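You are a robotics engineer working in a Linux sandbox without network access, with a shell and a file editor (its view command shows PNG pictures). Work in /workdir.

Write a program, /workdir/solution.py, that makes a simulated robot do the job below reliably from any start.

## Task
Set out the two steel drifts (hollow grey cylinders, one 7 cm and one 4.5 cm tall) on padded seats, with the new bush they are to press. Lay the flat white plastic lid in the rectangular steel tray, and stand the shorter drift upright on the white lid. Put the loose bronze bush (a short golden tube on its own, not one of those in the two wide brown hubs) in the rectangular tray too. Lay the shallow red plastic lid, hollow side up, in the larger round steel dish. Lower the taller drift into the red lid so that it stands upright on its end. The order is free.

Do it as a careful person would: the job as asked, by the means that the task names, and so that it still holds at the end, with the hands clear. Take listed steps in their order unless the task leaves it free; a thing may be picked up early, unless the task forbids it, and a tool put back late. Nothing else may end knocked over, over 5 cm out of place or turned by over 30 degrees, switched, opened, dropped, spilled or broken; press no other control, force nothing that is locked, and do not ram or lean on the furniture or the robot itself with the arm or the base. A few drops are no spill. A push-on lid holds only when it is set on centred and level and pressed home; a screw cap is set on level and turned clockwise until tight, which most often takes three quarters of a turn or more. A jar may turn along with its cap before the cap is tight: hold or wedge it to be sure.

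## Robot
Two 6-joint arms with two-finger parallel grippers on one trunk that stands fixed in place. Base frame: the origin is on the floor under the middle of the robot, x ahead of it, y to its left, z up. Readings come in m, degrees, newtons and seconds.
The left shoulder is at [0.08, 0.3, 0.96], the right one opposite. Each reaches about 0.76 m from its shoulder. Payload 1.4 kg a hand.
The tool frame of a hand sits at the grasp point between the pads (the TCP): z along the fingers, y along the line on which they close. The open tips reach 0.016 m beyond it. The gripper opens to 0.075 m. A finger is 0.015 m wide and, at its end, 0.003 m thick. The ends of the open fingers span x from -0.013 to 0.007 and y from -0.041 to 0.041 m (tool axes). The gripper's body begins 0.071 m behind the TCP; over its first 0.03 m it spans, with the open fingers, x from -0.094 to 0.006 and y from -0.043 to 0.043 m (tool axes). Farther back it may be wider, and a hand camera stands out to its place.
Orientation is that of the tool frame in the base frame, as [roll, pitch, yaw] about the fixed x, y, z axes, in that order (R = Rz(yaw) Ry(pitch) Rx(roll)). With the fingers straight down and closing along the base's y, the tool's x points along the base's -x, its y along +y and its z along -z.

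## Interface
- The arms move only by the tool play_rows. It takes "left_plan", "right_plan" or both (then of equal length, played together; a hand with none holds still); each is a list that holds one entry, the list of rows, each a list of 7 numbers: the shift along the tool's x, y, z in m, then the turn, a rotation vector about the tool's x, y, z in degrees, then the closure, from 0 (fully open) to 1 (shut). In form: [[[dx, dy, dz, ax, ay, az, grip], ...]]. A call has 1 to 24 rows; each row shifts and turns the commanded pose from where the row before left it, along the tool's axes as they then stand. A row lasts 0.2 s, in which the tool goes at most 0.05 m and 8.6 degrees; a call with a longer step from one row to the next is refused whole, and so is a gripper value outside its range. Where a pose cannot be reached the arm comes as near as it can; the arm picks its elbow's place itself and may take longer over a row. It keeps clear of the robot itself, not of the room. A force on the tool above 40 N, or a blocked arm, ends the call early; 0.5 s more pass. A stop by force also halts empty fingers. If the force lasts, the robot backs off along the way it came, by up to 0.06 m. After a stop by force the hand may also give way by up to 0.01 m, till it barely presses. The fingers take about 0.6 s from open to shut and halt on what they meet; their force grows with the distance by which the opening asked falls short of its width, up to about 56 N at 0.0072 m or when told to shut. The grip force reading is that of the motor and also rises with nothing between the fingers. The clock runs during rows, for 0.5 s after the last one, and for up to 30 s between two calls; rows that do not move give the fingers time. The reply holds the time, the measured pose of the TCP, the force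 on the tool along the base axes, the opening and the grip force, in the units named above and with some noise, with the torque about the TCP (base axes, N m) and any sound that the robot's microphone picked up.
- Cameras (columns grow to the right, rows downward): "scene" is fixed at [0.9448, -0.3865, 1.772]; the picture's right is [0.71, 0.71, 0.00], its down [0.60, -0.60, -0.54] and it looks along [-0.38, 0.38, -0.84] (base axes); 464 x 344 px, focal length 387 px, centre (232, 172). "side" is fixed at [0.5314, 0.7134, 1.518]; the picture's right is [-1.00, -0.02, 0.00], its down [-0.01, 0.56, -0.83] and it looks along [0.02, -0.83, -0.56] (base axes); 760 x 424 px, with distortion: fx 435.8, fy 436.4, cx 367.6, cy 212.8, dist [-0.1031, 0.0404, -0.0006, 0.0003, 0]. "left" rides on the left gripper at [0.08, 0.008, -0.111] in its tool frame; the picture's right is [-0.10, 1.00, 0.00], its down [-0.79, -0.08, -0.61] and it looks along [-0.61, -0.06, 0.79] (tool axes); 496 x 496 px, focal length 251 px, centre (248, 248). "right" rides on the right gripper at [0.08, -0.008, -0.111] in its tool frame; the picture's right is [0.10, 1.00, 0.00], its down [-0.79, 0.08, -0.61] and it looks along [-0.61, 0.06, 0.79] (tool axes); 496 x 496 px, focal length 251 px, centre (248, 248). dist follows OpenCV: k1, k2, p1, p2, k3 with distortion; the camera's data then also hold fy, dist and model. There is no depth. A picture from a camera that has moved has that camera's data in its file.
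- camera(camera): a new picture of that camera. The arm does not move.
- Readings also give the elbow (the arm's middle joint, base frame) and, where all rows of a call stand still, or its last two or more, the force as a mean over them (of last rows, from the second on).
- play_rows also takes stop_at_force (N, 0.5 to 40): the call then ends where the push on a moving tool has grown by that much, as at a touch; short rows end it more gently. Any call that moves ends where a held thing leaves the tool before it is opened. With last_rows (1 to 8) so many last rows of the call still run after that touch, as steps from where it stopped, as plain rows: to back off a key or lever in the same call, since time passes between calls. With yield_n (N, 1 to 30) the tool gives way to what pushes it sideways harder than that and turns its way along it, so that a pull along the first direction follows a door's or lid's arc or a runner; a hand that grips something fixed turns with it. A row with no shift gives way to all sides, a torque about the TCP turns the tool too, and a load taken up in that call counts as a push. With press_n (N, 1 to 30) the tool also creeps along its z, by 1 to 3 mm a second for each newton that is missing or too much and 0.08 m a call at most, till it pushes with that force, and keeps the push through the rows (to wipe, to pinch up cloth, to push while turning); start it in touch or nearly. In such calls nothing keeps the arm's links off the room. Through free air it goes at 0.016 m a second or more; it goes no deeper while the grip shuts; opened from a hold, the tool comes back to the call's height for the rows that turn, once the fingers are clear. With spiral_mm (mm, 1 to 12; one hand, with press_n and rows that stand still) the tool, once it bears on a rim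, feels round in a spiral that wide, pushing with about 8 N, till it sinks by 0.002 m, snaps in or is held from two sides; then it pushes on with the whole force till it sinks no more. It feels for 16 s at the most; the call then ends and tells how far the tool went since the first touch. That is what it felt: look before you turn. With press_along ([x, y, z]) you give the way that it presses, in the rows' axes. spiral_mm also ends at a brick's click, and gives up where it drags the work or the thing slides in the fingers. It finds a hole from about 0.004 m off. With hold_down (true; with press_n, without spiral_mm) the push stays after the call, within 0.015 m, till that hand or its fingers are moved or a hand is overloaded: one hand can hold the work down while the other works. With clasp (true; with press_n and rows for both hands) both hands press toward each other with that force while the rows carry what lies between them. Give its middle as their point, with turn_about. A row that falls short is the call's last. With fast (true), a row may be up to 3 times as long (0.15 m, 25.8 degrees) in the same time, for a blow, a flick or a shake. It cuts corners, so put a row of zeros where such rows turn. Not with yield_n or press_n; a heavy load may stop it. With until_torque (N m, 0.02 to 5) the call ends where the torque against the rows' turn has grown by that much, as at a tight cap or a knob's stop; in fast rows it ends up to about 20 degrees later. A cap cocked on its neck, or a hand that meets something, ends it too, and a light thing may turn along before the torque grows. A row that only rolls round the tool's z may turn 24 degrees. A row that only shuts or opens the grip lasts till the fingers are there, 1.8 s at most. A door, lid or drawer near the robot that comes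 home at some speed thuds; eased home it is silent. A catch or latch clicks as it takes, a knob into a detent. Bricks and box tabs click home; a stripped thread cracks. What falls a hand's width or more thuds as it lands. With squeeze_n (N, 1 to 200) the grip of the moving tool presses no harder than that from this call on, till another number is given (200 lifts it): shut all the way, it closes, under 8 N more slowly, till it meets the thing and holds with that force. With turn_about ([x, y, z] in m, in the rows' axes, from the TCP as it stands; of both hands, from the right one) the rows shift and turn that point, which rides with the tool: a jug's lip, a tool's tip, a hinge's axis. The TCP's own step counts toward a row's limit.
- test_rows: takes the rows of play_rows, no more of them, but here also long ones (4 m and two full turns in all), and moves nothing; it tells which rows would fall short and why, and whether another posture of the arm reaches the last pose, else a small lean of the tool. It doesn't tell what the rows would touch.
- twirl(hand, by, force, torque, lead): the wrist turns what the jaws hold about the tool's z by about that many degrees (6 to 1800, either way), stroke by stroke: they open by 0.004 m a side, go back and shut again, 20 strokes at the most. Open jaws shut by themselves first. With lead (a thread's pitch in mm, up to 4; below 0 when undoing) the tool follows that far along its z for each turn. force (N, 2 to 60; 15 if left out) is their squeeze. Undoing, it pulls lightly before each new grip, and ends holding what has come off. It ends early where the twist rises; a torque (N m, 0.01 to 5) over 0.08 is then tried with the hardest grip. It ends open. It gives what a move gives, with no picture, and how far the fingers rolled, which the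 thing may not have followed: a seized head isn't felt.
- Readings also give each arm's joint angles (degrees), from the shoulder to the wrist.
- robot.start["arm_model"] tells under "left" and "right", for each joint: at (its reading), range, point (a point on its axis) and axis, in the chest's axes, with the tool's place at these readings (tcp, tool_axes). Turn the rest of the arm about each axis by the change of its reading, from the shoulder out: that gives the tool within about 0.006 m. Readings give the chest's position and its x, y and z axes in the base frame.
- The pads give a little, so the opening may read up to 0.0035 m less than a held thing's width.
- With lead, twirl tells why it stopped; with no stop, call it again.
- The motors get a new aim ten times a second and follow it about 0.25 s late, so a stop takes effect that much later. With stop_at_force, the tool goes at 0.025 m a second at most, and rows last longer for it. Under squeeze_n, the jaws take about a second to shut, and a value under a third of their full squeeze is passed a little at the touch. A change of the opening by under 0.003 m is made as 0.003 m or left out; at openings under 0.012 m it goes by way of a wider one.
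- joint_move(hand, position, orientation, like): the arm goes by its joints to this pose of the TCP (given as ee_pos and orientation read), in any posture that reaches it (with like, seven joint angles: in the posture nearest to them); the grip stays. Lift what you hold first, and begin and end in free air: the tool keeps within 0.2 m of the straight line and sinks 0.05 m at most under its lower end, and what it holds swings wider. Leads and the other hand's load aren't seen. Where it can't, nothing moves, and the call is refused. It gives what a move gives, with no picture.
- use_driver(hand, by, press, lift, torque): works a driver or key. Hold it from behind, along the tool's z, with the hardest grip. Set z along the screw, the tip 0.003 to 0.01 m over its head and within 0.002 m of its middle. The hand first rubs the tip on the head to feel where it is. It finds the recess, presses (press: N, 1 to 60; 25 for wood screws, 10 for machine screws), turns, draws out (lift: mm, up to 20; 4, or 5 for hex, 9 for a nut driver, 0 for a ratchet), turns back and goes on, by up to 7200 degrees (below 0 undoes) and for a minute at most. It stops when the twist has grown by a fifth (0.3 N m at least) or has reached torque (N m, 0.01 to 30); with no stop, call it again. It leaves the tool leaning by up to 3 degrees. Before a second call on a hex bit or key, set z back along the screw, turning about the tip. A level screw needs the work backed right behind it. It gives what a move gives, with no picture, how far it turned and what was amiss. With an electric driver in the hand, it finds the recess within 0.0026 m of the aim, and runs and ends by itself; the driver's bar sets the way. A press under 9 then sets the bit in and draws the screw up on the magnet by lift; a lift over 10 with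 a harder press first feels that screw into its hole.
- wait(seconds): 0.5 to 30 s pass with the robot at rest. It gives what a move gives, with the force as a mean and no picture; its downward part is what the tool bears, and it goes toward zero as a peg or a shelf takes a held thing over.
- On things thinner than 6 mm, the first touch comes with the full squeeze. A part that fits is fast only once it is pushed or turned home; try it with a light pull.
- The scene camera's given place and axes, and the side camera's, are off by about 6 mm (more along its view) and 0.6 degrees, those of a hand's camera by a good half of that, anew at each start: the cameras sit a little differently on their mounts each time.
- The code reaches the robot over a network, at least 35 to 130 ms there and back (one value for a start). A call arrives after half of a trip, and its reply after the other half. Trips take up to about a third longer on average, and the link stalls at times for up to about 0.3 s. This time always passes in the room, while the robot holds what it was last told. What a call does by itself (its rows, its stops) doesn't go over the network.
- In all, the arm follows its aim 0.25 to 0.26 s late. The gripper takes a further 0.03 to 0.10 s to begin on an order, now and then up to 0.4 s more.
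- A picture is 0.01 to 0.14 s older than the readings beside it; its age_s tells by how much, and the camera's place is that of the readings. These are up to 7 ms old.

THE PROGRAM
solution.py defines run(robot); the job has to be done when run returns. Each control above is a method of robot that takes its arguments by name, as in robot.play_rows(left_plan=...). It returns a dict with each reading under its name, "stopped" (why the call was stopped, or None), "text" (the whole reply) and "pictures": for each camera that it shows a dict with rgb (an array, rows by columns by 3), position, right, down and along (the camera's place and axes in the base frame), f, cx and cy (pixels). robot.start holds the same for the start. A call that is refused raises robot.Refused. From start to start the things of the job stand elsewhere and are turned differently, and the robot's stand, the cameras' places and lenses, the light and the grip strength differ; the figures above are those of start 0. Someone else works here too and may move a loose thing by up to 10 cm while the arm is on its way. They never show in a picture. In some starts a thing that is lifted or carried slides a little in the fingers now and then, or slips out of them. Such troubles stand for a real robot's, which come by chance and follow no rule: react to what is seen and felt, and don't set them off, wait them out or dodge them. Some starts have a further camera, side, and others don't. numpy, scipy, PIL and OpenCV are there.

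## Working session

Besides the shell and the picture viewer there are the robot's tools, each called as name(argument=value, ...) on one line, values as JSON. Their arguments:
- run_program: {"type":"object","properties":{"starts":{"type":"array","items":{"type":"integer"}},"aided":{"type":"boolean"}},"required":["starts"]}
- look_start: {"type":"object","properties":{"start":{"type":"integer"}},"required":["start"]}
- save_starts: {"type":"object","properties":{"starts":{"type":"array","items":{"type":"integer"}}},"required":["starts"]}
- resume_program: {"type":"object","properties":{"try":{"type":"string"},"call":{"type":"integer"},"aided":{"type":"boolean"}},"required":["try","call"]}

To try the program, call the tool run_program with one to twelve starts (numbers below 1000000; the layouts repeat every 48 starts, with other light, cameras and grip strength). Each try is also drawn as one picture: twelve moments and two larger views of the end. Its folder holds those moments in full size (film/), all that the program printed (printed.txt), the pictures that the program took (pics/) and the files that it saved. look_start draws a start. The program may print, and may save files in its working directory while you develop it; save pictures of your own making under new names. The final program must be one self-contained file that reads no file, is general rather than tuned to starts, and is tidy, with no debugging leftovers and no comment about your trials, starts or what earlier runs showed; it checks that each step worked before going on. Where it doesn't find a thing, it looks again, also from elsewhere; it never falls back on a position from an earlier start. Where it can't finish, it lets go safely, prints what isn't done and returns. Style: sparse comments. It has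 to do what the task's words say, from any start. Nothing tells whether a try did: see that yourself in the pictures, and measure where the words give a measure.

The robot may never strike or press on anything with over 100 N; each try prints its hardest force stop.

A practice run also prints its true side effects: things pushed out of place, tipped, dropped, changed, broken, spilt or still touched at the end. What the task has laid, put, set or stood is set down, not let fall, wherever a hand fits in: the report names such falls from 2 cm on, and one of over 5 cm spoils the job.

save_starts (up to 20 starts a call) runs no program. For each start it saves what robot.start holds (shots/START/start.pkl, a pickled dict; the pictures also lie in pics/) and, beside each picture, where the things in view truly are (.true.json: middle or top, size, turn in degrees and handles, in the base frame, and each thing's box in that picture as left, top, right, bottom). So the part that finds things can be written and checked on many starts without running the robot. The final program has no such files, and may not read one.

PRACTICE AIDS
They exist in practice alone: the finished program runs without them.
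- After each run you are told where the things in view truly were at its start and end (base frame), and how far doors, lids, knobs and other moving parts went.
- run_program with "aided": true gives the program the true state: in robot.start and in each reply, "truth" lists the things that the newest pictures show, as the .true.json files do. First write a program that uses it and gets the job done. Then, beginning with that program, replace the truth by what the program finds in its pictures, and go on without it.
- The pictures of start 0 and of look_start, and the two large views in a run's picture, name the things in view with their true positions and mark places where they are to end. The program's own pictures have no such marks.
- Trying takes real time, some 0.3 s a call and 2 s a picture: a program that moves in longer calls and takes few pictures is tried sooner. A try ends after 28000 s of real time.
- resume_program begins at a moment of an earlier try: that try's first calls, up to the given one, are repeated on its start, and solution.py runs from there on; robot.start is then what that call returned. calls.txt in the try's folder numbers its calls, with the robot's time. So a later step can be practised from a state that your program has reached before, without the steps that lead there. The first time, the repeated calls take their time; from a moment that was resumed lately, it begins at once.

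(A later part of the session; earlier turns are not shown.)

```bash
cd /workdir; cat src/a_base.py src/b_view.py src/c_shapes.py
```

```text
from collections import Counter, namedtuple
from contextlib import contextmanager
from copy import copy
from functools import lru_cache
from itertools import product

import cv2
import numpy as np
from scipy.linalg import block_diag
from scipy.ndimage import maximum_filter
from scipy.spatial.transform import Rotation

BENCH = 0.9
UP = np.array([0.0, 0.0, 1.0])
LEVEL = np.eye(3)
SIGN = {"left": 1, "right": -1}
CONTAINERS = ("tray", "dish")
SEATS = {"white lid": "tray", "bush": "tray", "short drift": "white lid", "red lid": "dish", "tall drift": "red lid"}

# Arm: upper arm, forearm, wrist link, hand length, TCP offset from the roll axis.
L1, L2, L3, L4, OFFSET = 0.264, 0.2522, 0.0738, 0.1668, 0.0435
ELBOW_ZERO = 13.7
JOINT_RANGE = np.array([[-148, -88, 2, -88, -88, -118], [148, 118, 175, 88, 88, 118]])
MAX_GAP = 0.075


def rot(vector):
    return Rotation.from_rotvec(vector).as_matrix()


def rotvec(matrix):
    return Rotation.from_matrix(matrix).as_rotvec()


def unit(v):
    return v / (np.linalg.norm(v, axis=-1, keepdims=True) + 1e-12)


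def dot(a, b):
    return (a * b).sum(-1)


def first(items):
    return items[0]


def heading(azimuth):
    return np.stack([np.cos(np.radians(azimuth)), np.sin(np.radians(azimuth)), np.zeros(np.shape(azimuth))], -1)


def attitude(azimuth, tilt, roll=0.0):
    """Tool axes for fingers that lean `tilt` degrees from straight down toward `azimuth`."""
    azimuth, tilt, roll = (np.radians(angle)[..., None] for angle in (azimuth, tilt, roll))
    return rot(UP * azimuth) @ rot([0, -1, 0] * tilt) @ np.diag([-1.0, 1.0, -1.0]) @ rot(UP * roll)


def tipped(azimuth, tilt):
    """Axes of a thing whose own axis leans `tilt` degrees from upright toward `azimuth`."""
    return rot(UP * np.radians(azimuth)) @ rot([0, np.radians(tilt), 0])


def tilt_of(R):
    return np.degrees(np.arccos(np.clip(-R[..., 2, 2], -1, 1)))


def arm_base(side):
    return np.array([0.06, 0.3 * SIGN[side], 0.96])


def bearing(side, point):
    way = point - arm_base(side)
    return np.degrees(np.arctan2(way[..., 1], way[..., 0]))


def posture(side, p, R):
    """Joint angles (degrees), stretch left in the arm (m), and the joints' points and axes."""
    x, y, z = np.moveaxis(R, -1, 0)
    wrist = p - L4 * z - OFFSET * x
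    yaw = bearing(side, wrist)
    out, across = heading(yaw), heading(yaw + 90)

    def in_plane(angle):
        return np.sin(angle)[..., None] * out + np.cos(angle)[..., None] * UP

    pitch = np.arctan2(dot(z, out), -z[..., 2])
    swing = np.arcsin(np.clip(dot(z, across), -1, 1))
    shoulder, hinge = arm_base(side) + 0.02 * out, wrist - L3 * in_plane(np.pi - pitch)
    r, h = dot(hinge - shoulder, out), (hinge - shoulder)[..., 2]
    bend = np.arccos(np.clip((r * r + h * h - L1 * L1 - L2 * L2) / (2 * L1 * L2), -1, 1))
    lean = np.arctan2(r, h) - np.arctan2(L2 * np.sin(bend), L1 + L2 * np.cos(bend))
    normal = in_plane(np.pi / 2 - pitch)
    roll = np.arctan2(dot(y, normal), -dot(x, normal))
    angles = np.degrees(np.stack([np.radians(yaw), lean, bend, np.pi - pitch - lean - bend, swing, roll], -1))
    points = np.stack([arm_base(side) + 0 * out, shoulder, shoulder + L1 * in_plane(lean), hinge, wrist, wrist], -2)
    axes = np.stack([UP + 0 * out, across, across, across, normal, z], -2)
    return angles + [0, 0, ELBOW_ZERO, -ELBOW_ZERO, 0, 0], L1 + L2 - np.hypot(r, h), points, axes


class View:
    """One picture, with its camera model and edge maps."""

    def __init__(self, name, picture):
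        self.name, self.rgb = name, picture["rgb"]
        self.size = np.array(self.rgb.shape[1::-1])
        self.focal = np.array([picture["f"], picture.get("fy", picture["f"])])
        self.centre = np.array([picture["cx"], picture["cy"]]) - 0.5
        self.dist = picture.get("dist")
        axes = np.column_stack([picture["right"], picture["down"], picture["along"]])
        self.told = np.array(picture["position"], float), rot(rotvec(axes))
        self.pose, self.aligned = self.told, False
        self.hidden = np.zeros(self.rgb.shape[:2], np.uint8)
        self.log = np.log(self.rgb.astype(np.float32) + 25)
        self.smooth = cv2.GaussianBlur(self.log, (0, 0), 1.0)
        self.tensors = {}

    def project(self, points):
        local = (points - self.pose[0]) @ self.pose[1]
        xy = local[..., :2] / np.maximum(local[..., 2:], 1e-3)
        if self.dist is not None:
            r2 = np.minimum((xy ** 2).sum(-1, keepdims=True), 2.0)
            xy = xy * (1 + r2 * (self.dist[0] + r2 * (self.dist[1] + r2 * self.dist[4])))
        return xy * self.focal + self.centre

    def outline(self, points, tangents):
        """Pixels and image normals of points on space curves."""
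        pixels = self.project(points)
        along = unit(self.project(points + 1e-4 * tangents) - pixels)
        return pixels, np.stack([along[..., 1], -along[..., 0]], -1)

    def motion(self, points):
        """Pixel shift per metre that each point moves (n x 2 x 3)."""
        pixels = self.project(points)
        return np.stack([self.project(points + 1e-4 * e) - pixels for e in np.eye(3)], -1) * 1e4

    def read(self, image, pixels):
        flat = np.clip(pixels, -9, 9999).astype(np.float32).reshape(-1, 2)
        grid = np.pad(flat, ((0, -len(flat) % 512 + 512), (0, 0))).reshape(-1, 512, 2)
        values = cv2.remap(image, grid, None, cv2.INTER_LINEAR).reshape(-1, *image.shape[2:])
        return values[:len(flat)].reshape(pixels.shape[:-1] + image.shape[2:])

    def shows(self, pixels):
        inside = ((pixels > 2) & (pixels < self.size - 3)).all(-1)
        return inside & (self.read(self.hidden, pixels) == 0)

    def tensor(self, blur):
        """Colour gradient as (strength squared, and its cos and sin parts at twice its angle)."""
        if blur not in self.tensors:
            smooth = cv2.GaussianBlur(self.log, (0, 0), blur)
            gx, gy = (cv2.Scharr(smooth, -1, *d) * (blur / 32) for d in ((1, 0), (0, 1)))
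            xx, yy, xy = (gx * gx).mean(2), (gy * gy).mean(2), (gx * gy).mean(2)
            self.tensors[blur] = np.dstack([xx + yy, xx - yy, 2 * xy])
        return self.tensors[blur]

    def gradient(self, pixels, normals, blur):
        """Squared gradient in all, and its surplus along the normals over that across them."""
        t = self.read(self.tensor(blur), pixels)
        nx, ny = normals[..., 0], normals[..., 1]
        return t[..., 0], t[..., 1] * (nx * nx - ny * ny) + t[..., 2] * 2 * nx * ny

    def agreement(self, pixels, normals, blur, faint=0.02):
        """Near 1 where an edge runs as foreseen, 0 on average elsewhere."""
        total, aligned = self.gradient(pixels, normals, blur)
        cosine = aligned / (total + 1e-9)
        return total / (total + faint ** 2) * (np.exp(3 * (cosine - 1)) - 0.243) / 0.757

    def snap(self, pixels, normals, blur, span):
        """Distance along each normal to the likeliest edge, and that edge's weight."""
        steps = np.linspace(-span, span, 21)
        line = pixels[:, None] + steps[:, None] * normals[:, None]
        total, aligned = self.gradient(line, normals[:, None], blur)
        strength = np.sqrt(np.maximum(aligned, 0)) * np.maximum(aligned, 0) / (total + 1e-9)
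        mid = strength[:, 1:-1]
        peaks = (mid >= strength[:, :-2]) & (mid > strength[:, 2:])
        merit = peaks * np.sqrt(mid) * np.exp(-(steps[1:-1] / span) ** 2)
        rows, best = np.arange(len(pixels)), merit.argmax(1) + 1
        a, b, c = (strength[rows, best + k] for k in (-1, 0, 1))
        fine = np.clip(0.5 * (a - c) / np.minimum(a - 2 * b + c, -1e-9), -0.5, 0.5)
        return steps[best] + fine * span / 10, (merit.max(1) > 0) * b * b / (b * b + 0.02 ** 2)


# Radius, height, and the rings (radius, height, part) that show as edges.
SHAPES = {
    "tray": (0.075, 0.056, [(0.075, 0.056, "back"), (0.075, 0.054, "near"), (0.070, 0.056, "mouth"),
                            (0.063, 0.0, "foot")]),
    "dish": (0.074, 0.042, [(0.074, 0.042, "back"), (0.074, 0.041, "near"), (0.063, 0.0125, "floor"),
                            (0.063, 0.0107, "foot")]),
    "red lid": (0.034, 0.012, [(0.034, 0.0118, "back"), (0.033, 0.0115, "near"), (0.0275, 0.002, "floor"),
                               (0.030, 0.0, "foot")]),
    "white lid": (0.0445, 0.005, [(0.0445, 0.005, "back"), (0.040, 0.005, "far"), (0.0445, 0.0045, "near"),
                                  (0.0445, 0.0, "foot")]),
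    "bush": (0.014, 0.02, [(0.014, 0.02, "back"), (0.011, 0.0195, "mouth"), (0.014, 0.0, "foot"),
                           (0.014, 0.02, "sides")]),
    "short drift": (0.018, 0.045, [(0.0178, 0.0443, "back"), (0.0175, 0.044, "near"), (0.0127, 0.0445, "mouth"),
                                   (0.018, 0.0126, "groove"), (0.0178, 0.0, "foot"), (0.018, 0.044, "sides")]),
    "tall drift": (0.016, 0.07, [(0.0155, 0.0697, "back"), (0.0155, 0.0693, "near"), (0.0113, 0.0697, "mouth"),
                                 (0.016, 0.0197, "groove"), (0.016, 0.0, "foot"), (0.016, 0.069, "sides")]),
}
UNDERSIDES = {name: [ring for ring in SHAPES[name][2] if ring[2] != "mouth"] for name in ("short drift", "tall drift")}
UNDERSIDES["red lid"] = [(0.030, 0.012, "back"), (0.030, 0.012, "near"), (0.034, 0.0, "foot")]
LENGTHWISE = {"sides": ((-1, 1), 0.004), "streaks": ((-0.5, -0.17, 0.17, 0.5), 0.009)}
TRAY_EXTRA, TRAY_CORE = 0.02, 0.055

# Straight edges of a finger in the tool frame, y counted from the pad.
FINGER_EDGES = np.array([[[0.0059, 0.0, 0.0093], [0.0087, 0.0, -0.0477]],
                         [[-0.0153, 0.0, 0.0033], [-0.0382, 0.0, -0.0307]],
                         [[0.0058, 0.0042, 0.0103], [0.0058, 0.0078, -0.0097]],
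                         [[0.0058, 0.0096, -0.0147], [0.0058, 0.0213, -0.0427]]])


def ring(name, radius, count):
    """Points and outward normals round a thing's footprint, in its own plane."""
    angles = (np.arange(count) + 0.5) * 2 * np.pi / count
    normals = np.column_stack([np.cos(angles), np.sin(angles), np.zeros(count)])
    if name != "tray":
        return radius * normals, normals
    core = np.array([TRAY_CORE, TRAY_CORE + TRAY_EXTRA, 0.0])
    nearest = np.clip(0.115 * normals / abs(normals).max(1, keepdims=True) * [0.7, 0.87, 0], -core, core)
    normals = unit(0.115 * normals / abs(normals).max(1, keepdims=True) * [0.7, 0.87, 0] - nearest)
    return nearest + (radius - TRAY_CORE) * normals, normals


def beyond_rim(name, local):
    """How far points, given in a thing's own frame, lie outside its rim."""
    if name != "tray":
        return np.hypot(local[..., 0], local[..., 1]) - SHAPES[name][0]
    d = abs(local[..., :2]) - [TRAY_CORE, TRAY_CORE + TRAY_EXTRA]
    return np.linalg.norm(np.maximum(d, 0), axis=-1) + np.minimum(d.max(-1), 0) + TRAY_CORE - SHAPES[name][0]


def screened(name, points, eye):
    """Which points a thing hides from the eye, all in the thing's own frame."""
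    radius, top, _ = SHAPES[name]
    ways = unit(eye - points)
    nearest, span = dot(-points, ways), 1.4 * radius + top
    faces = np.sort(([[0], [top]] - points[:, 2]) / (ways[:, 2] + 1e-9), 0)
    enter, leave = np.maximum(faces[0], np.maximum(nearest - span, 0)), np.minimum(faces[1], nearest + span)
    outside = beyond_rim(name, points + np.linspace(enter, leave, 24)[..., None] * ways)
    return (enter < leave) & (outside.min(0) < -0.001) & ((outside.max(0) > -0.001) | (faces[0] > 0.002))


def contour(name, eye, streaks=False):
    """Points and tangents of the edges seen from the eye, and which are on the outline, in the thing's own frame."""
    girth, top, rings = SHAPES[name]
    shift, mirror = np.zeros(3), np.ones(3)
    if eye[2] < top / 2:
        shift[2], mirror[2] = top, -1
        rings = [(r, top - h if part == "groove" else h, part) for r, h, part in UNDERSIDES.get(name, rings)]
    eye = shift + mirror * eye
    points, tangents, outer = [], [], []
    steep = unit(eye - top * UP)[2] > 0.1
    for radius, height, part in rings + [(girth, top, "streaks")] * streaks:
        if part in LENGTHWISE:
            shares, pitch = LENGTHWISE[part]
            angles = np.arctan2(eye[1], eye[0]) + np.array(shares) * np.arccos(min(1, radius / np.hypot(*eye[:2])))
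            p = np.array([[radius * np.cos(a), radius * np.sin(a), z] for a in angles for z in np.arange(0.003, height, pitch)])
            t, keep = np.tile(UP, (len(p), 1)), True
        else:
            p, normals = ring(name, radius, 8 * int(2 + radius * 100))
            p, t = p + height * UP, np.cross(UP, normals)
            near = dot(eye - p, normals) > 0
            keep = ~screened(name, p, eye) if part == "floor" else {
                "back": ~near & (eye[2] > height), "far": ~near & steep, "mouth": steep}.get(part, near)
        keep = keep & (abs(dot(unit(eye - p), t)) < 0.92)
        points.append(p[keep])
        tangents.append(t[keep])
        outer += [part in ("back", "foot", "sides")] * keep.sum()
    return shift + mirror * np.vstack(points), np.vstack(tangents), np.array(outer, bool)


def middle(name, frame):
    return frame[0] + frame[1][..., 2] * SHAPES[name][1] / 2


# Weights for: edges as foreseen; inside redder, yellower, brighter than outside; contrast; lightness; being in view.
LOOKS = {
    "tray": (20, 0, 0, 0, 6, 0, -14),
    "dish": (18, 0, 0, 0, 10, 0, -14),
    "red lid": (15, 12, 0, 0, 0, 0, -12),
    "white lid": (12, 0, 11, 0, 10, 15, -16),
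    "bush": (15, 0, 15, 0, 0, 0, -11),
    "short drift": (17, 0, 0, -4, 6, 0, -12),
    "tall drift": (22, 0, 0, 0, 0, 0, -5),
    "fallen drift": (22, 0, 0, 0, 0, 0, -4),
}


def streaked(name, axes):
    """A fallen drift mirrors what is round it, in streaks along its length."""
    return bool("drift" in name and abs(axes[2, 2]) < 0.9)


def looks(name, axes):
    return np.array(LOOKS["fallen drift" if streaked(name, axes) else name], float)


def traits(view, middles, points, tangents, outer, step):
    """What the picture shows along a thing's contour, summed for each place where it might be."""
    pixels, normals = view.outline(points, tangents)
    scale = view.focal[0] / np.linalg.norm(np.median(middles, 0) - view.pose[0])
    seen = view.shows(pixels) & ((points - view.pose[0]) @ view.pose[1][:, 2] > 0.03)
    edges = view.agreement(pixels, normals, np.clip(round(1.2 * scale * step) / 2, 1, 3))
    pixels, normals = pixels[:, outer], normals[:, outer]
    inward = view.project(middles)[:, None] - pixels
    normals = normals * np.sign(dot(normals, inward))[..., None] * max(1.8, 0.004 * scale)
    inside, outside = view.read(view.smooth, pixels + normals), view.read(view.smooth, pixels - normals)
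    red, green, blue = np.moveaxis(inside - outside, -1, 0)
    light = (red + green + blue) / 3
    colours = np.tanh([(red - green) / 0.25, (green - blue) / 0.2, light / 0.2, abs(light) / 0.15, inside.mean(-1) - 4.8])
    colours = (colours * seen[:, outer]).sum(-1) * len(outer) / max(1, outer.sum())
    return np.column_stack([(edges * seen).sum(1), *colours, seen.sum(1)])


def finger_contour(gap):
    share = np.linspace(0, 1, 14)[:, None, None]
    points = (FINGER_EDGES[:, 0] * (1 - share) + FINGER_EDGES[:, 1] * share).reshape(-1, 3) + [0, gap / 2, 0]
    tangents = np.tile(unit(FINGER_EDGES[:, 1] - FINGER_EDGES[:, 0]), (14, 1))
    return np.vstack([points, points * [1, -1, 1]]), np.vstack([tangents, tangents * [1, -1, 1]])


def gripper_parts(gap):
    """Corner points of the two fingers and of the body, in the tool frame."""
    finger = np.array([[0.007, 0, 0.016], [0.007, 0.004, 0.016], [-0.013, 0, 0.016], [-0.013, 0.004, 0.016],
                       [0.007, 0.028, -0.05], [0.008, 0.028, -0.07], [0.008, 0, -0.07], [-0.06, 0, -0.06]])
    finger = finger + [0, gap / 2, 0]
    body = np.array([[x, y, z] for x in (0.008, -0.094) for y in (-0.06, 0.06) for z in (-0.062, -0.12)])
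    return finger, finger * [1, -1, 1], body


def settle(measure, x, information, passes):
    """Fit parameters to edges. `measure(x, blur, span)` gives offsets, weights and their Jacobian."""
    mean = np.zeros_like(x)
    for blur, span in passes:
        offsets, weights, J = measure(x, blur, span)
        step = np.zeros_like(x)
        for _ in range(5):
            w = weights / (1 + ((offsets - J @ step) / (span / 3)) ** 2)
            total = J.T @ (J * w[:, None]) + information
            step = np.linalg.solve(total, J.T @ (w * offsets) - information @ (x - mean))
        x = x + step
    return x, total


def calibrate_mount(view, mount, gap):
    """The hand camera's true place and axes in the tool frame, from the fingers in its picture."""
    points, tangents = finger_contour(gap)
    view.pose = mount
    pixels, normals = view.outline(points, tangents)
    shifts = np.mgrid[-9:10, -8:9, -9:10].reshape(3, -1).T * 0.001
    trial = pixels - np.einsum("nij,kj->kni", view.motion(points), shifts)
    merit = view.agreement(trial, normals, 1.5).sum(1) - 0.5 * (shifts ** 2).sum(1) / 0.003 ** 2

    def measure(x, blur, span):
        view.pose = mount[0] + x[:3], rot(x[3:]) @ mount[1]
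        pixels, normals = view.outline(points, tangents)
        g = np.einsum("ni,nij->nj", normals, view.motion(points))
        offsets, weights = view.snap(pixels, normals, blur, span)
        return offsets, 2 * weights, -np.hstack([g, np.cross(points - view.pose[0], g)])

    prior = np.diag(np.repeat([0.003, 0.005], 3) ** -2.0)
    x, _ = settle(measure, np.r_[shifts[merit.argmax()], 0, 0, 0], prior, [(1.5, 4), (1, 3), (1, 2), (0.8, 1.5)])
    return mount[0] + x[:3], rot(x[3:]) @ mount[1]
```

```bash
cd /workdir; cat src/d_world.py src/e_arm.py
```

```text
CARRIERS = {name: ("tray", "dish", "white lid", "red lid") for name in SHAPES}
CARRIERS.update({"tray": (), "dish": (), "white lid": ("tray", "dish"), "red lid": ("tray", "dish")})
PASSES = [(1.5, 5), (1.0, 3), (1.0, 2)]
DOUBT = -0.5


class World:
    """Gaussian estimate of where the things are and of how far each camera is off."""

    def __init__(self, start):
        self.slot, spread = {}, []
        fixed = [name for name in start["pictures"] if name not in SIGN]
        blocks = [(name, [0.1, 0.1, 0.1]) for name in SHAPES]
        blocks += [(name, [0.006] * 3 + [0.009] * 3) for name in fixed]
        blocks += [(side, [0.008, 0.005, 0.006, *np.radians([0.7, 0.7, 1.5, 3.5, 2.5, 2.5])]) for side in SIGN]
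        for name, sigma in blocks:
            self.slot[name] = slice(len(spread), len(spread) + len(sigma))
            spread += sigma
        self.fixed = fixed
        self.x, self.cov = np.zeros(len(spread)), np.diag(np.square(spread))
        self.level, self.stance, self.lost_at, self.edge, self.backdrop = {}, {}, {}, {}, {}
        self.told_mount, self.mount, self.last_seen = {}, {}, {}
        for side in SIGN:
            view = View(side, start["pictures"][side])
            p, R = reading(start, side)
            self.told_mount[side] = R.T @ (view.told[0] - p), R.T @ view.told[1]
            self.mount[side] = calibrate_mount(view, self.told_mount[side], start[side + "_finger_gap"])

    def frame(self, name, x=None):
        state = (self.x if x is None else x)[self.slot[name]]
        return np.r_[state[:2], self.level[name]], rot(UP * state[2]) @ self.stance[name]

    def place(self, name):
        return self.frame(name)[0]

    def upright(self, name):
        return name in self.level and self.stance[name][2, 2] > 0.99

    def past_edge(self, points):
        y, x = np.transpose(sorted(self.edge.values()) or [(0.0, 0.0)])
        return points[..., 0] - np.interp(points[..., 1], y, x)

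    def surface(self, points, name):
        """Height of what a thing would stand on at these places."""
        height = np.full(points.shape[:-1], BENCH)
        for other in CARRIERS[name]:
            if self.upright(other):
                origin, axes = self.frame(other)
                over = beyond_rim(other, (points - origin) @ axes) < -0.004
                height = np.where(over, np.maximum(height, origin[2] + floor_of(other)), height)
        return height

    def seat(self, name):
        """The thing that this one rests on or in, if any."""
        points = placed(self.frame(name), body_points(name))
        lowest = np.r_[points.mean(0)[:2], points[:, 2].min()]
        for other in filter(self.upright, CARRIERS[name]):
            origin, axes = self.frame(other)
            if abs(lowest[2] - origin[2] - floor_of(other)) < 0.001 and beyond_rim(other, (lowest - origin) @ axes) < 0:
                return other
        return None

    @contextmanager
    def without(self, name):
        """Plan for a while as if a thing were gone."""
        kept = self.x.copy(), self.cov.copy(), dict(self.level), dict(self.stance)
        del self.level[name]
        yield
        self.x, self.cov, self.level, self.stance = kept

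    def assume(self, name, place, axes, sigma):
        """Start the estimate of a thing afresh."""
        s = self.slot[name]
        self.x[s], self.level[name], self.stance[name] = [place[0], place[1], 0], place[2], axes
        self.cov[s, :] = self.cov[:, s] = 0
        self.cov[s, s] = np.diag([sigma ** 2, sigma ** 2, (sigma / 0.1) ** 2])

    def loosen(self, name, sigma):
        """Allow for a thing having been nudged, or for an arm's error having changed."""
        s = self.slot[name]
        spread = [sigma] * 3 + [0] * 3 + [3 * sigma] * 3 if name in SIGN else [sigma, sigma, 8 * sigma]
        self.cov[s, s] += np.diag(np.square(spread))

    def forget(self, name):
        for other in [n for n in self.level if self.seat(n) == name]:
            self.forget(other)
        if name in self.level:
            self.lost_at.setdefault(name, self.place(name))
            del self.level[name]

    def twist_map(self, side, p, R):
        """Shift and turn of the tool per unit of each of the arm's errors."""
        _, _, points, axes = posture(side, p, R)
        along = np.stack([np.cross(axes[..., 1, :], UP), axes[..., 1, :], axes[..., 0, :]], -2)
        return np.block([[along, 0 * along], [np.cross(axes, p[..., None, :] - points), axes]]).swapaxes(-1, -2)

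    def true_tool(self, side, p, R, x=None):
        twist = self.twist_map(side, p, R) @ (self.x if x is None else x)[self.slot[side]]
        return p + twist[:3], rot(twist[3:]) @ R

    def read_tool(self, side, p, R):
        """The reading at which the tool truly has this pose."""
        q, Q = p, R
        for _ in range(3):
            twist = self.twist_map(side, q, Q) @ self.x[self.slot[side]]
            q, Q = p - twist[..., :3], rot(-twist[..., 3:]) @ R
        return q, Q

    def told_tool(self, view):
        offset, axes = self.told_mount[view.name]
        R = view.told[1] @ axes.T
        return view.told[0] - R @ offset, R

    def aim(self, view, x):
        """Give the view its pose under the state x; return its pivot and twist map."""
        if view.name not in SIGN:
            error = x[self.slot[view.name]]
            view.pose = view.told[0] + error[:3], rot(error[3:]) @ view.told[1]
            return view.pose[0], np.eye(6)
        told = self.told_tool(view)
        p, R = self.true_tool(view.name, *told, x)
        offset, axes = self.mount[view.name]
        view.pose = p + R @ offset, R @ axes
        return p, self.twist_map(view.name, *told)

    def in_sight(self, view, points, name, x=None):
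        """Which points of a thing lie before the camera with no other thing in the way."""
        eye = view.pose[0]
        keep = (points - eye) @ view.pose[1][:, 2] > 0.03
        for other in self.level:
            if other != name:
                origin, axes = self.frame(other, x)
                keep &= ~screened(other, (points - origin) @ axes, (eye - origin) @ axes)
        return keep

    def exposed(self, view, name, origin, axes, x=None, streaks=False):
        """The contour of a thing at this place that no other thing hides, and the whole contour's size."""
        eye = view.pose[0]
        points, tangents, outer = contour(name, (eye - origin) @ axes, streaks)
        points, tangents = origin + points @ axes.T, tangents @ axes.T
        keep = self.in_sight(view, points, name, x)
        return points[keep], tangents[keep], outer[keep], max(1, len(keep))

    def edges(self, view, name, x):
        """Visible edge points of a thing, with their pixels and image normals."""
        points, tangents, _, _ = self.exposed(view, name, *self.frame(name, x), x)
        pixels, normals = view.outline(points, tangents)
        keep = view.shows(pixels)
        return points[keep], pixels[keep], normals[keep]

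    def evidence(self, view, name, origin, axes, span=0.002):
        """Log odds that the thing is within `span` of this place, and the likeliest shift."""
        points, tangents, outer, size = self.exposed(view, name, origin, axes, streaks=streaked(name, axes))
        shifts = lattice(span)
        found = traits(view, middle(name, (origin, axes)) + shifts, points + shifts[:, None], tangents, outer, 0.002) / size
        odds = found @ looks(name, axes)
        return odds.max(), shifts[(odds + 20 * found[:, 0]).argmax()]

    def fit(self, view, names, start):
        """State and covariance that fit the picture's edges; each thing may be drawn a little off in it."""
        size = len(self.x)

        def measure(step, blur, span):
            x = self.x + step[:size]
            pivot, twist = self.aim(view, x)
            offsets, weights, rows = [np.zeros(0)], [np.zeros(0)], [np.zeros((0, len(step)))]
            for k, name in enumerate(names):
                points, pixels, normals = self.edges(view, name, x)
                if len(points) < 8:
                    continue
                g = np.einsum("ni,nij->nj", normals, view.motion(points))
                J, own = np.zeros((len(points), len(step))), slice(size + 2 * k, size + 2 * k + 2)
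                J[:, self.slot[name]] = np.column_stack([g[:, :2], np.cross(points - self.frame(name, x)[0], g)[:, 2]])
                J[:, self.slot[view.name]] = -np.hstack([g, np.cross(points - pivot, g)]) @ twist
                J[:, own] = normals
                d, w = view.snap(pixels + step[own], normals, blur, span)
                offsets.append(d)
                weights.append(w / (0.4 ** 2 + (g ** 2).sum(1) * 0.0005 ** 2) * min(1, 20 / len(points)))
                rows.append(J)
            return np.concatenate(offsets), np.concatenate(weights), np.vstack(rows)

        prior = block_diag(np.linalg.inv(self.cov), np.eye(2 * len(names)) / (0.6 if view.name in SIGN else 1.5) ** 2)
        step, information = settle(measure, np.r_[start, np.zeros(2 * len(names))], prior, PASSES)
        return self.x + step[:size], np.linalg.inv(information)[:size, :size]

    def support(self, view, name, x):
        """Agreement of the picture with each visible edge point of a thing."""
        self.aim(view, x)
        return view.agreement(*self.edges(view, name, x)[1:], 1.0, 0.07)

    def starts(self, view, names):
        """Likely camera errors, by sampling the present uncertainty against the picture's edges."""
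        pivot, twist = self.aim(view, self.x)
        s, rng = self.slot[view.name], np.random.default_rng(0)
        pixels, normals, shifts = [], [], []
        for name in names:
            points, u, n = self.edges(view, name, self.x)
            A = view.motion(points)
            shift = np.zeros((len(points), 2, len(self.x)))
            shift[..., s] = -np.concatenate([A, np.cross((points - pivot)[:, None], A)], -1) @ twist
            shift[..., self.slot[name].start:self.slot[name].start + 2] = A[..., :2]
            pixels.append(u[::2])
            normals.append(n[::2])
            shifts.append(shift[::2])
        pixels, normals, shifts = (np.concatenate(a) for a in (pixels, normals, shifts))
        root = np.linalg.cholesky(self.cov)
        shifts = shifts.reshape(-1, len(self.x)) @ root
        _, size, basis = np.linalg.svd(shifts, full_matrices=False)
        size = size[:8] / np.sqrt(len(pixels))
        basis = basis[:8]
        shifts = (shifts @ basis.T).astype(np.float32)
        z = rng.normal(size=(int(np.clip(12 * size[0] * size[1], 300, 9000)), len(basis))) * np.clip(size / 4, 0, 1.3)
        for blur, jitter in ((3.0, 3.0), (2.0, 1.5), (1.5, 0.0)):
            trial = pixels + (z.astype(np.float32) @ shifts.T).reshape(len(z), -1, 2)
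            merit = 0.7 * view.agreement(trial, normals, blur).sum(1) - 0.5 * (z ** 2).sum(1)
            z = z[np.argsort(-merit)[:40]]
            if jitter:
                z = np.vstack([z] + [z + rng.normal(size=z.shape) * np.minimum(jitter / size, 0.7) for _ in range(30)])
        picks = []
        for candidate in z:
            if all(np.linalg.norm((candidate - p) * size) > 4 for p in picks):
                picks.append(candidate)
        return [root @ basis.T @ p for p in picks[:3]]

    def best_fit(self, view, names):
        prior = np.linalg.inv(self.cov)

        def merit(fit):
            x = fit[0]
            return 0.6 * sum(self.support(view, n, x).sum() for n in names) - 0.5 * (x - self.x) @ prior @ (x - self.x)

        best = max((self.fit(view, names, start) for start in self.starts(view, names)), key=merit)
        x, shifts = best[0].copy(), lattice(0.008)
        self.aim(view, x)
        for name in names:
            points, _, normals = self.edges(view, name, best[0])
            agreement = view.agreement(view.project(points + shifts[:, None]), normals, 1.0, 0.07).sum(1)
            x[self.slot[name]][:2] += shifts[(agreement - 400 * np.linalg.norm(shifts, axis=1)).argmax(), :2]
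        return best if np.allclose(x, best[0]) else max(best, self.fit(view, names, x - self.x), key=merit)

    def update(self, view):
        """Fold a picture into the estimate; return the log odds that it gives for each thing in view."""
        if view.name in SIGN:
            p, R = self.told_tool(view)
            last_p, last_R = self.last_seen.get(view.name, (p, R))
            self.last_seen[view.name] = p, R
            self.loosen(view.name, 0.0007 + 0.008 * np.linalg.norm(p - last_p) + 0.0012 * np.linalg.norm(rotvec(R @ last_R.T)))
        names = [n for n in self.level if len(self.support(view, n, self.x)) >= 8]
        before, odds = self.x, {}
        while names:
            self.x, cov = self.best_fit(view, names)
            self.aim(view, self.x)
            odds.update({n: self.evidence(view, n, *self.frame(n))[0] for n in names})
            if min(odds[n] for n in names) > DOUBT:
                self.cov = cov
                break
            self.x, names = before, [n for n in names if odds[n] > DOUBT]
        self.aim(view, self.x)
        view.aligned = view.name in self.fixed or sum(odds[n] for n in names) > 2
        if view.aligned and view.name in SIGN:
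            self.measure_edge(view)
        return odds

    def measure_edge(self, view):
        """The bench's front edge shows as a bright lip over a dark face."""
        y = view.pose[0][1]
        slope, x, dy = np.meshgrid(np.linspace(-0.1, 0.1, 11), np.arange(0.3, 0.7, 0.001), np.linspace(-0.12, 0.12, 25), indexing="ij")
        points = np.stack([x + slope * dy + 0.006, y + dy, np.full(x.shape, BENCH - 0.009)], -1)
        pixels = view.project(points)
        light = view.read(view.smooth, pixels).mean(-1)
        seen = view.shows(pixels) & ((points - view.pose[0]) @ view.pose[1][:, 2] > 0.03)
        seen = seen[:, 4:] & seen[:, :-4]
        rise = ((light[:, 4:] - light[:, :-4]) * seen).sum(-1) / np.maximum(seen.sum(-1), 20)
        found = x[0, 2 + rise.max(0).argmax(), 0]
        if rise.max() > 0.6 and (view.name not in self.edge or abs(found - self.edge[view.name][1]) < 0.015):
            self.edge[view.name] = y, found

    def mask_hand(self, view, gap):
        view.pose = self.mount[view.name]
        for part in gripper_parts(gap):
            hide(view, part)


def lattice(span):
    return np.mgrid[-span:span + 1e-6:0.002, -span:span + 1e-6:0.002, 0:1].reshape(3, -1).T


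def hide(view, points, margin=3):
    hull = cv2.convexHull(np.clip(view.project(points), -3000, 3000).astype(np.int32))
    cv2.fillConvexPoly(view.hidden, hull, 255)
    cv2.polylines(view.hidden, [hull], True, 255, 2 * margin)


def reading(reply, side):
    R = Rotation.from_euler("xyz", reply[side + "_orientation"], degrees=True).as_matrix()
    return np.array(reply[side + "_ee_pos"], float), R


Hold = namedtuple("Hold", "name width frame goals")
BACKLASH = np.radians([0.07, 0.55, 0.15, 0.35, 0.25, 0.28])


def blend(a, b, share):
    return a[0] + share * (b[0] - a[0]), rot(share * rotvec(b[1] @ a[1].T)) @ a[1]


def between(a, b, step):
    count = int(np.ceil(max(np.linalg.norm(b[0] - a[0]) / step, np.linalg.norm(rotvec(b[1] @ a[1].T)) / 0.09, 1)))
    return [blend(a, b, (k + 1) / count) for k in range(count)]


class Arm:
    """Moves one hand to true poses, working off the sag and friction that its readings show."""

    def __init__(self, robot, world, side):
        self.robot, self.world, self.side = robot, world, side
        self.reply = robot.start
        self.command = self.goal = self.read()
        self.lead = np.zeros(6)
        self.grip = 0.0
        self.holds = None

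    def read(self):
        return reading(self.reply, self.side)

    def pose(self):
        return self.world.true_tool(self.side, *self.read())

    @property
    def gap(self):
        return self.reply[self.side + "_finger_gap"]

    def play(self, poses, **options):
        """Send commanded poses as rows; false if the robot stopped early."""
        poses = [q for a, b in zip([self.command] + poses, poses) for q in between(a, b, 0.048)]
        for k in range(0, len(poses), 24):
            part = poses[k:k + 24]
            rows = [[*(Q.T @ (p - q)), *np.degrees(rotvec(Q.T @ R)), self.grip] for (q, Q), (p, R) in zip([self.command] + part, part)]
            self.reply = self.robot.play_rows(**{self.side + "_plan": [np.array(rows).tolist()]}, **options)
            self.command = part[-1]
            if self.reply["stopped"]:
                self.command = self.goal = self.read()
                self.lead = np.zeros(6)
                return False
        return True

    def leading(self, pose):
        """The pose that the motors must aim at for the friction in the joints to leave the tool at this one."""
        _, _, points, axes = posture(self.side, *pose)
        return pose[0] + self.lead @ np.cross(axes, pose[0] - points), rot(self.lead @ axes) @ pose[1]

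    def stride(self, pose):
        """Near full stretch the elbow must swing fast, so the tool goes slowly."""
        slack = min(posture(self.side, *q)[1] for q in (pose, self.world.true_tool(self.side, *pose)))
        return 0.003 + 0.3 * max(0, slack)

    def travel(self, start, goals, step, rest):
        p, R = self.leading(start)
        shift, turn = self.command[0] - p, self.command[1] @ R.T
        path, angles, poses = [start], posture(self.side, *start)[0], []
        for a, b in zip([start] + goals, goals):
            for pose in between(a, b, step):
                path += between(path[-1], pose, min(self.stride(path[-1]), self.stride(pose)))
        for pose in path[1:]:
            before, angles = angles, posture(self.side, *pose)[0]
            self.lead = np.clip(self.lead + 8 * np.radians(angles - before), -BACKLASH, BACKLASH)
            p, R = self.leading(pose)
            poses.append((p + shift, turn @ R))
        self.goal = goals[-1]
        return self.play(poses + poses[-1:] * rest)

    def move(self, *poses, step=0.03, tolerance=None):
        """Go through free air along true poses."""
        goals = [self.world.read_tool(self.side, *pose) for pose in poses]
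        done = self.travel(self.read(), goals, step, 2 if tolerance else 0)
        for _ in range(4 if tolerance else 0):
            if not done or np.linalg.norm(self.goal[0] - self.read()[0]) < tolerance:
                break
            done = self.travel(self.read(), goals[-1:], step, 1)
        return done

    def push(self, *poses, step=0.005):
        """Go on from the last goal, so that what the hand touches holds it back softly."""
        return self.travel(self.goal, [self.world.read_tool(self.side, *pose) for pose in poses], step, 1)

    def set_gap(self, gap, **options):
        self.grip = float(np.clip(1 - gap / MAX_GAP, 0, 1))
        return self.play([self.command], **options)
```

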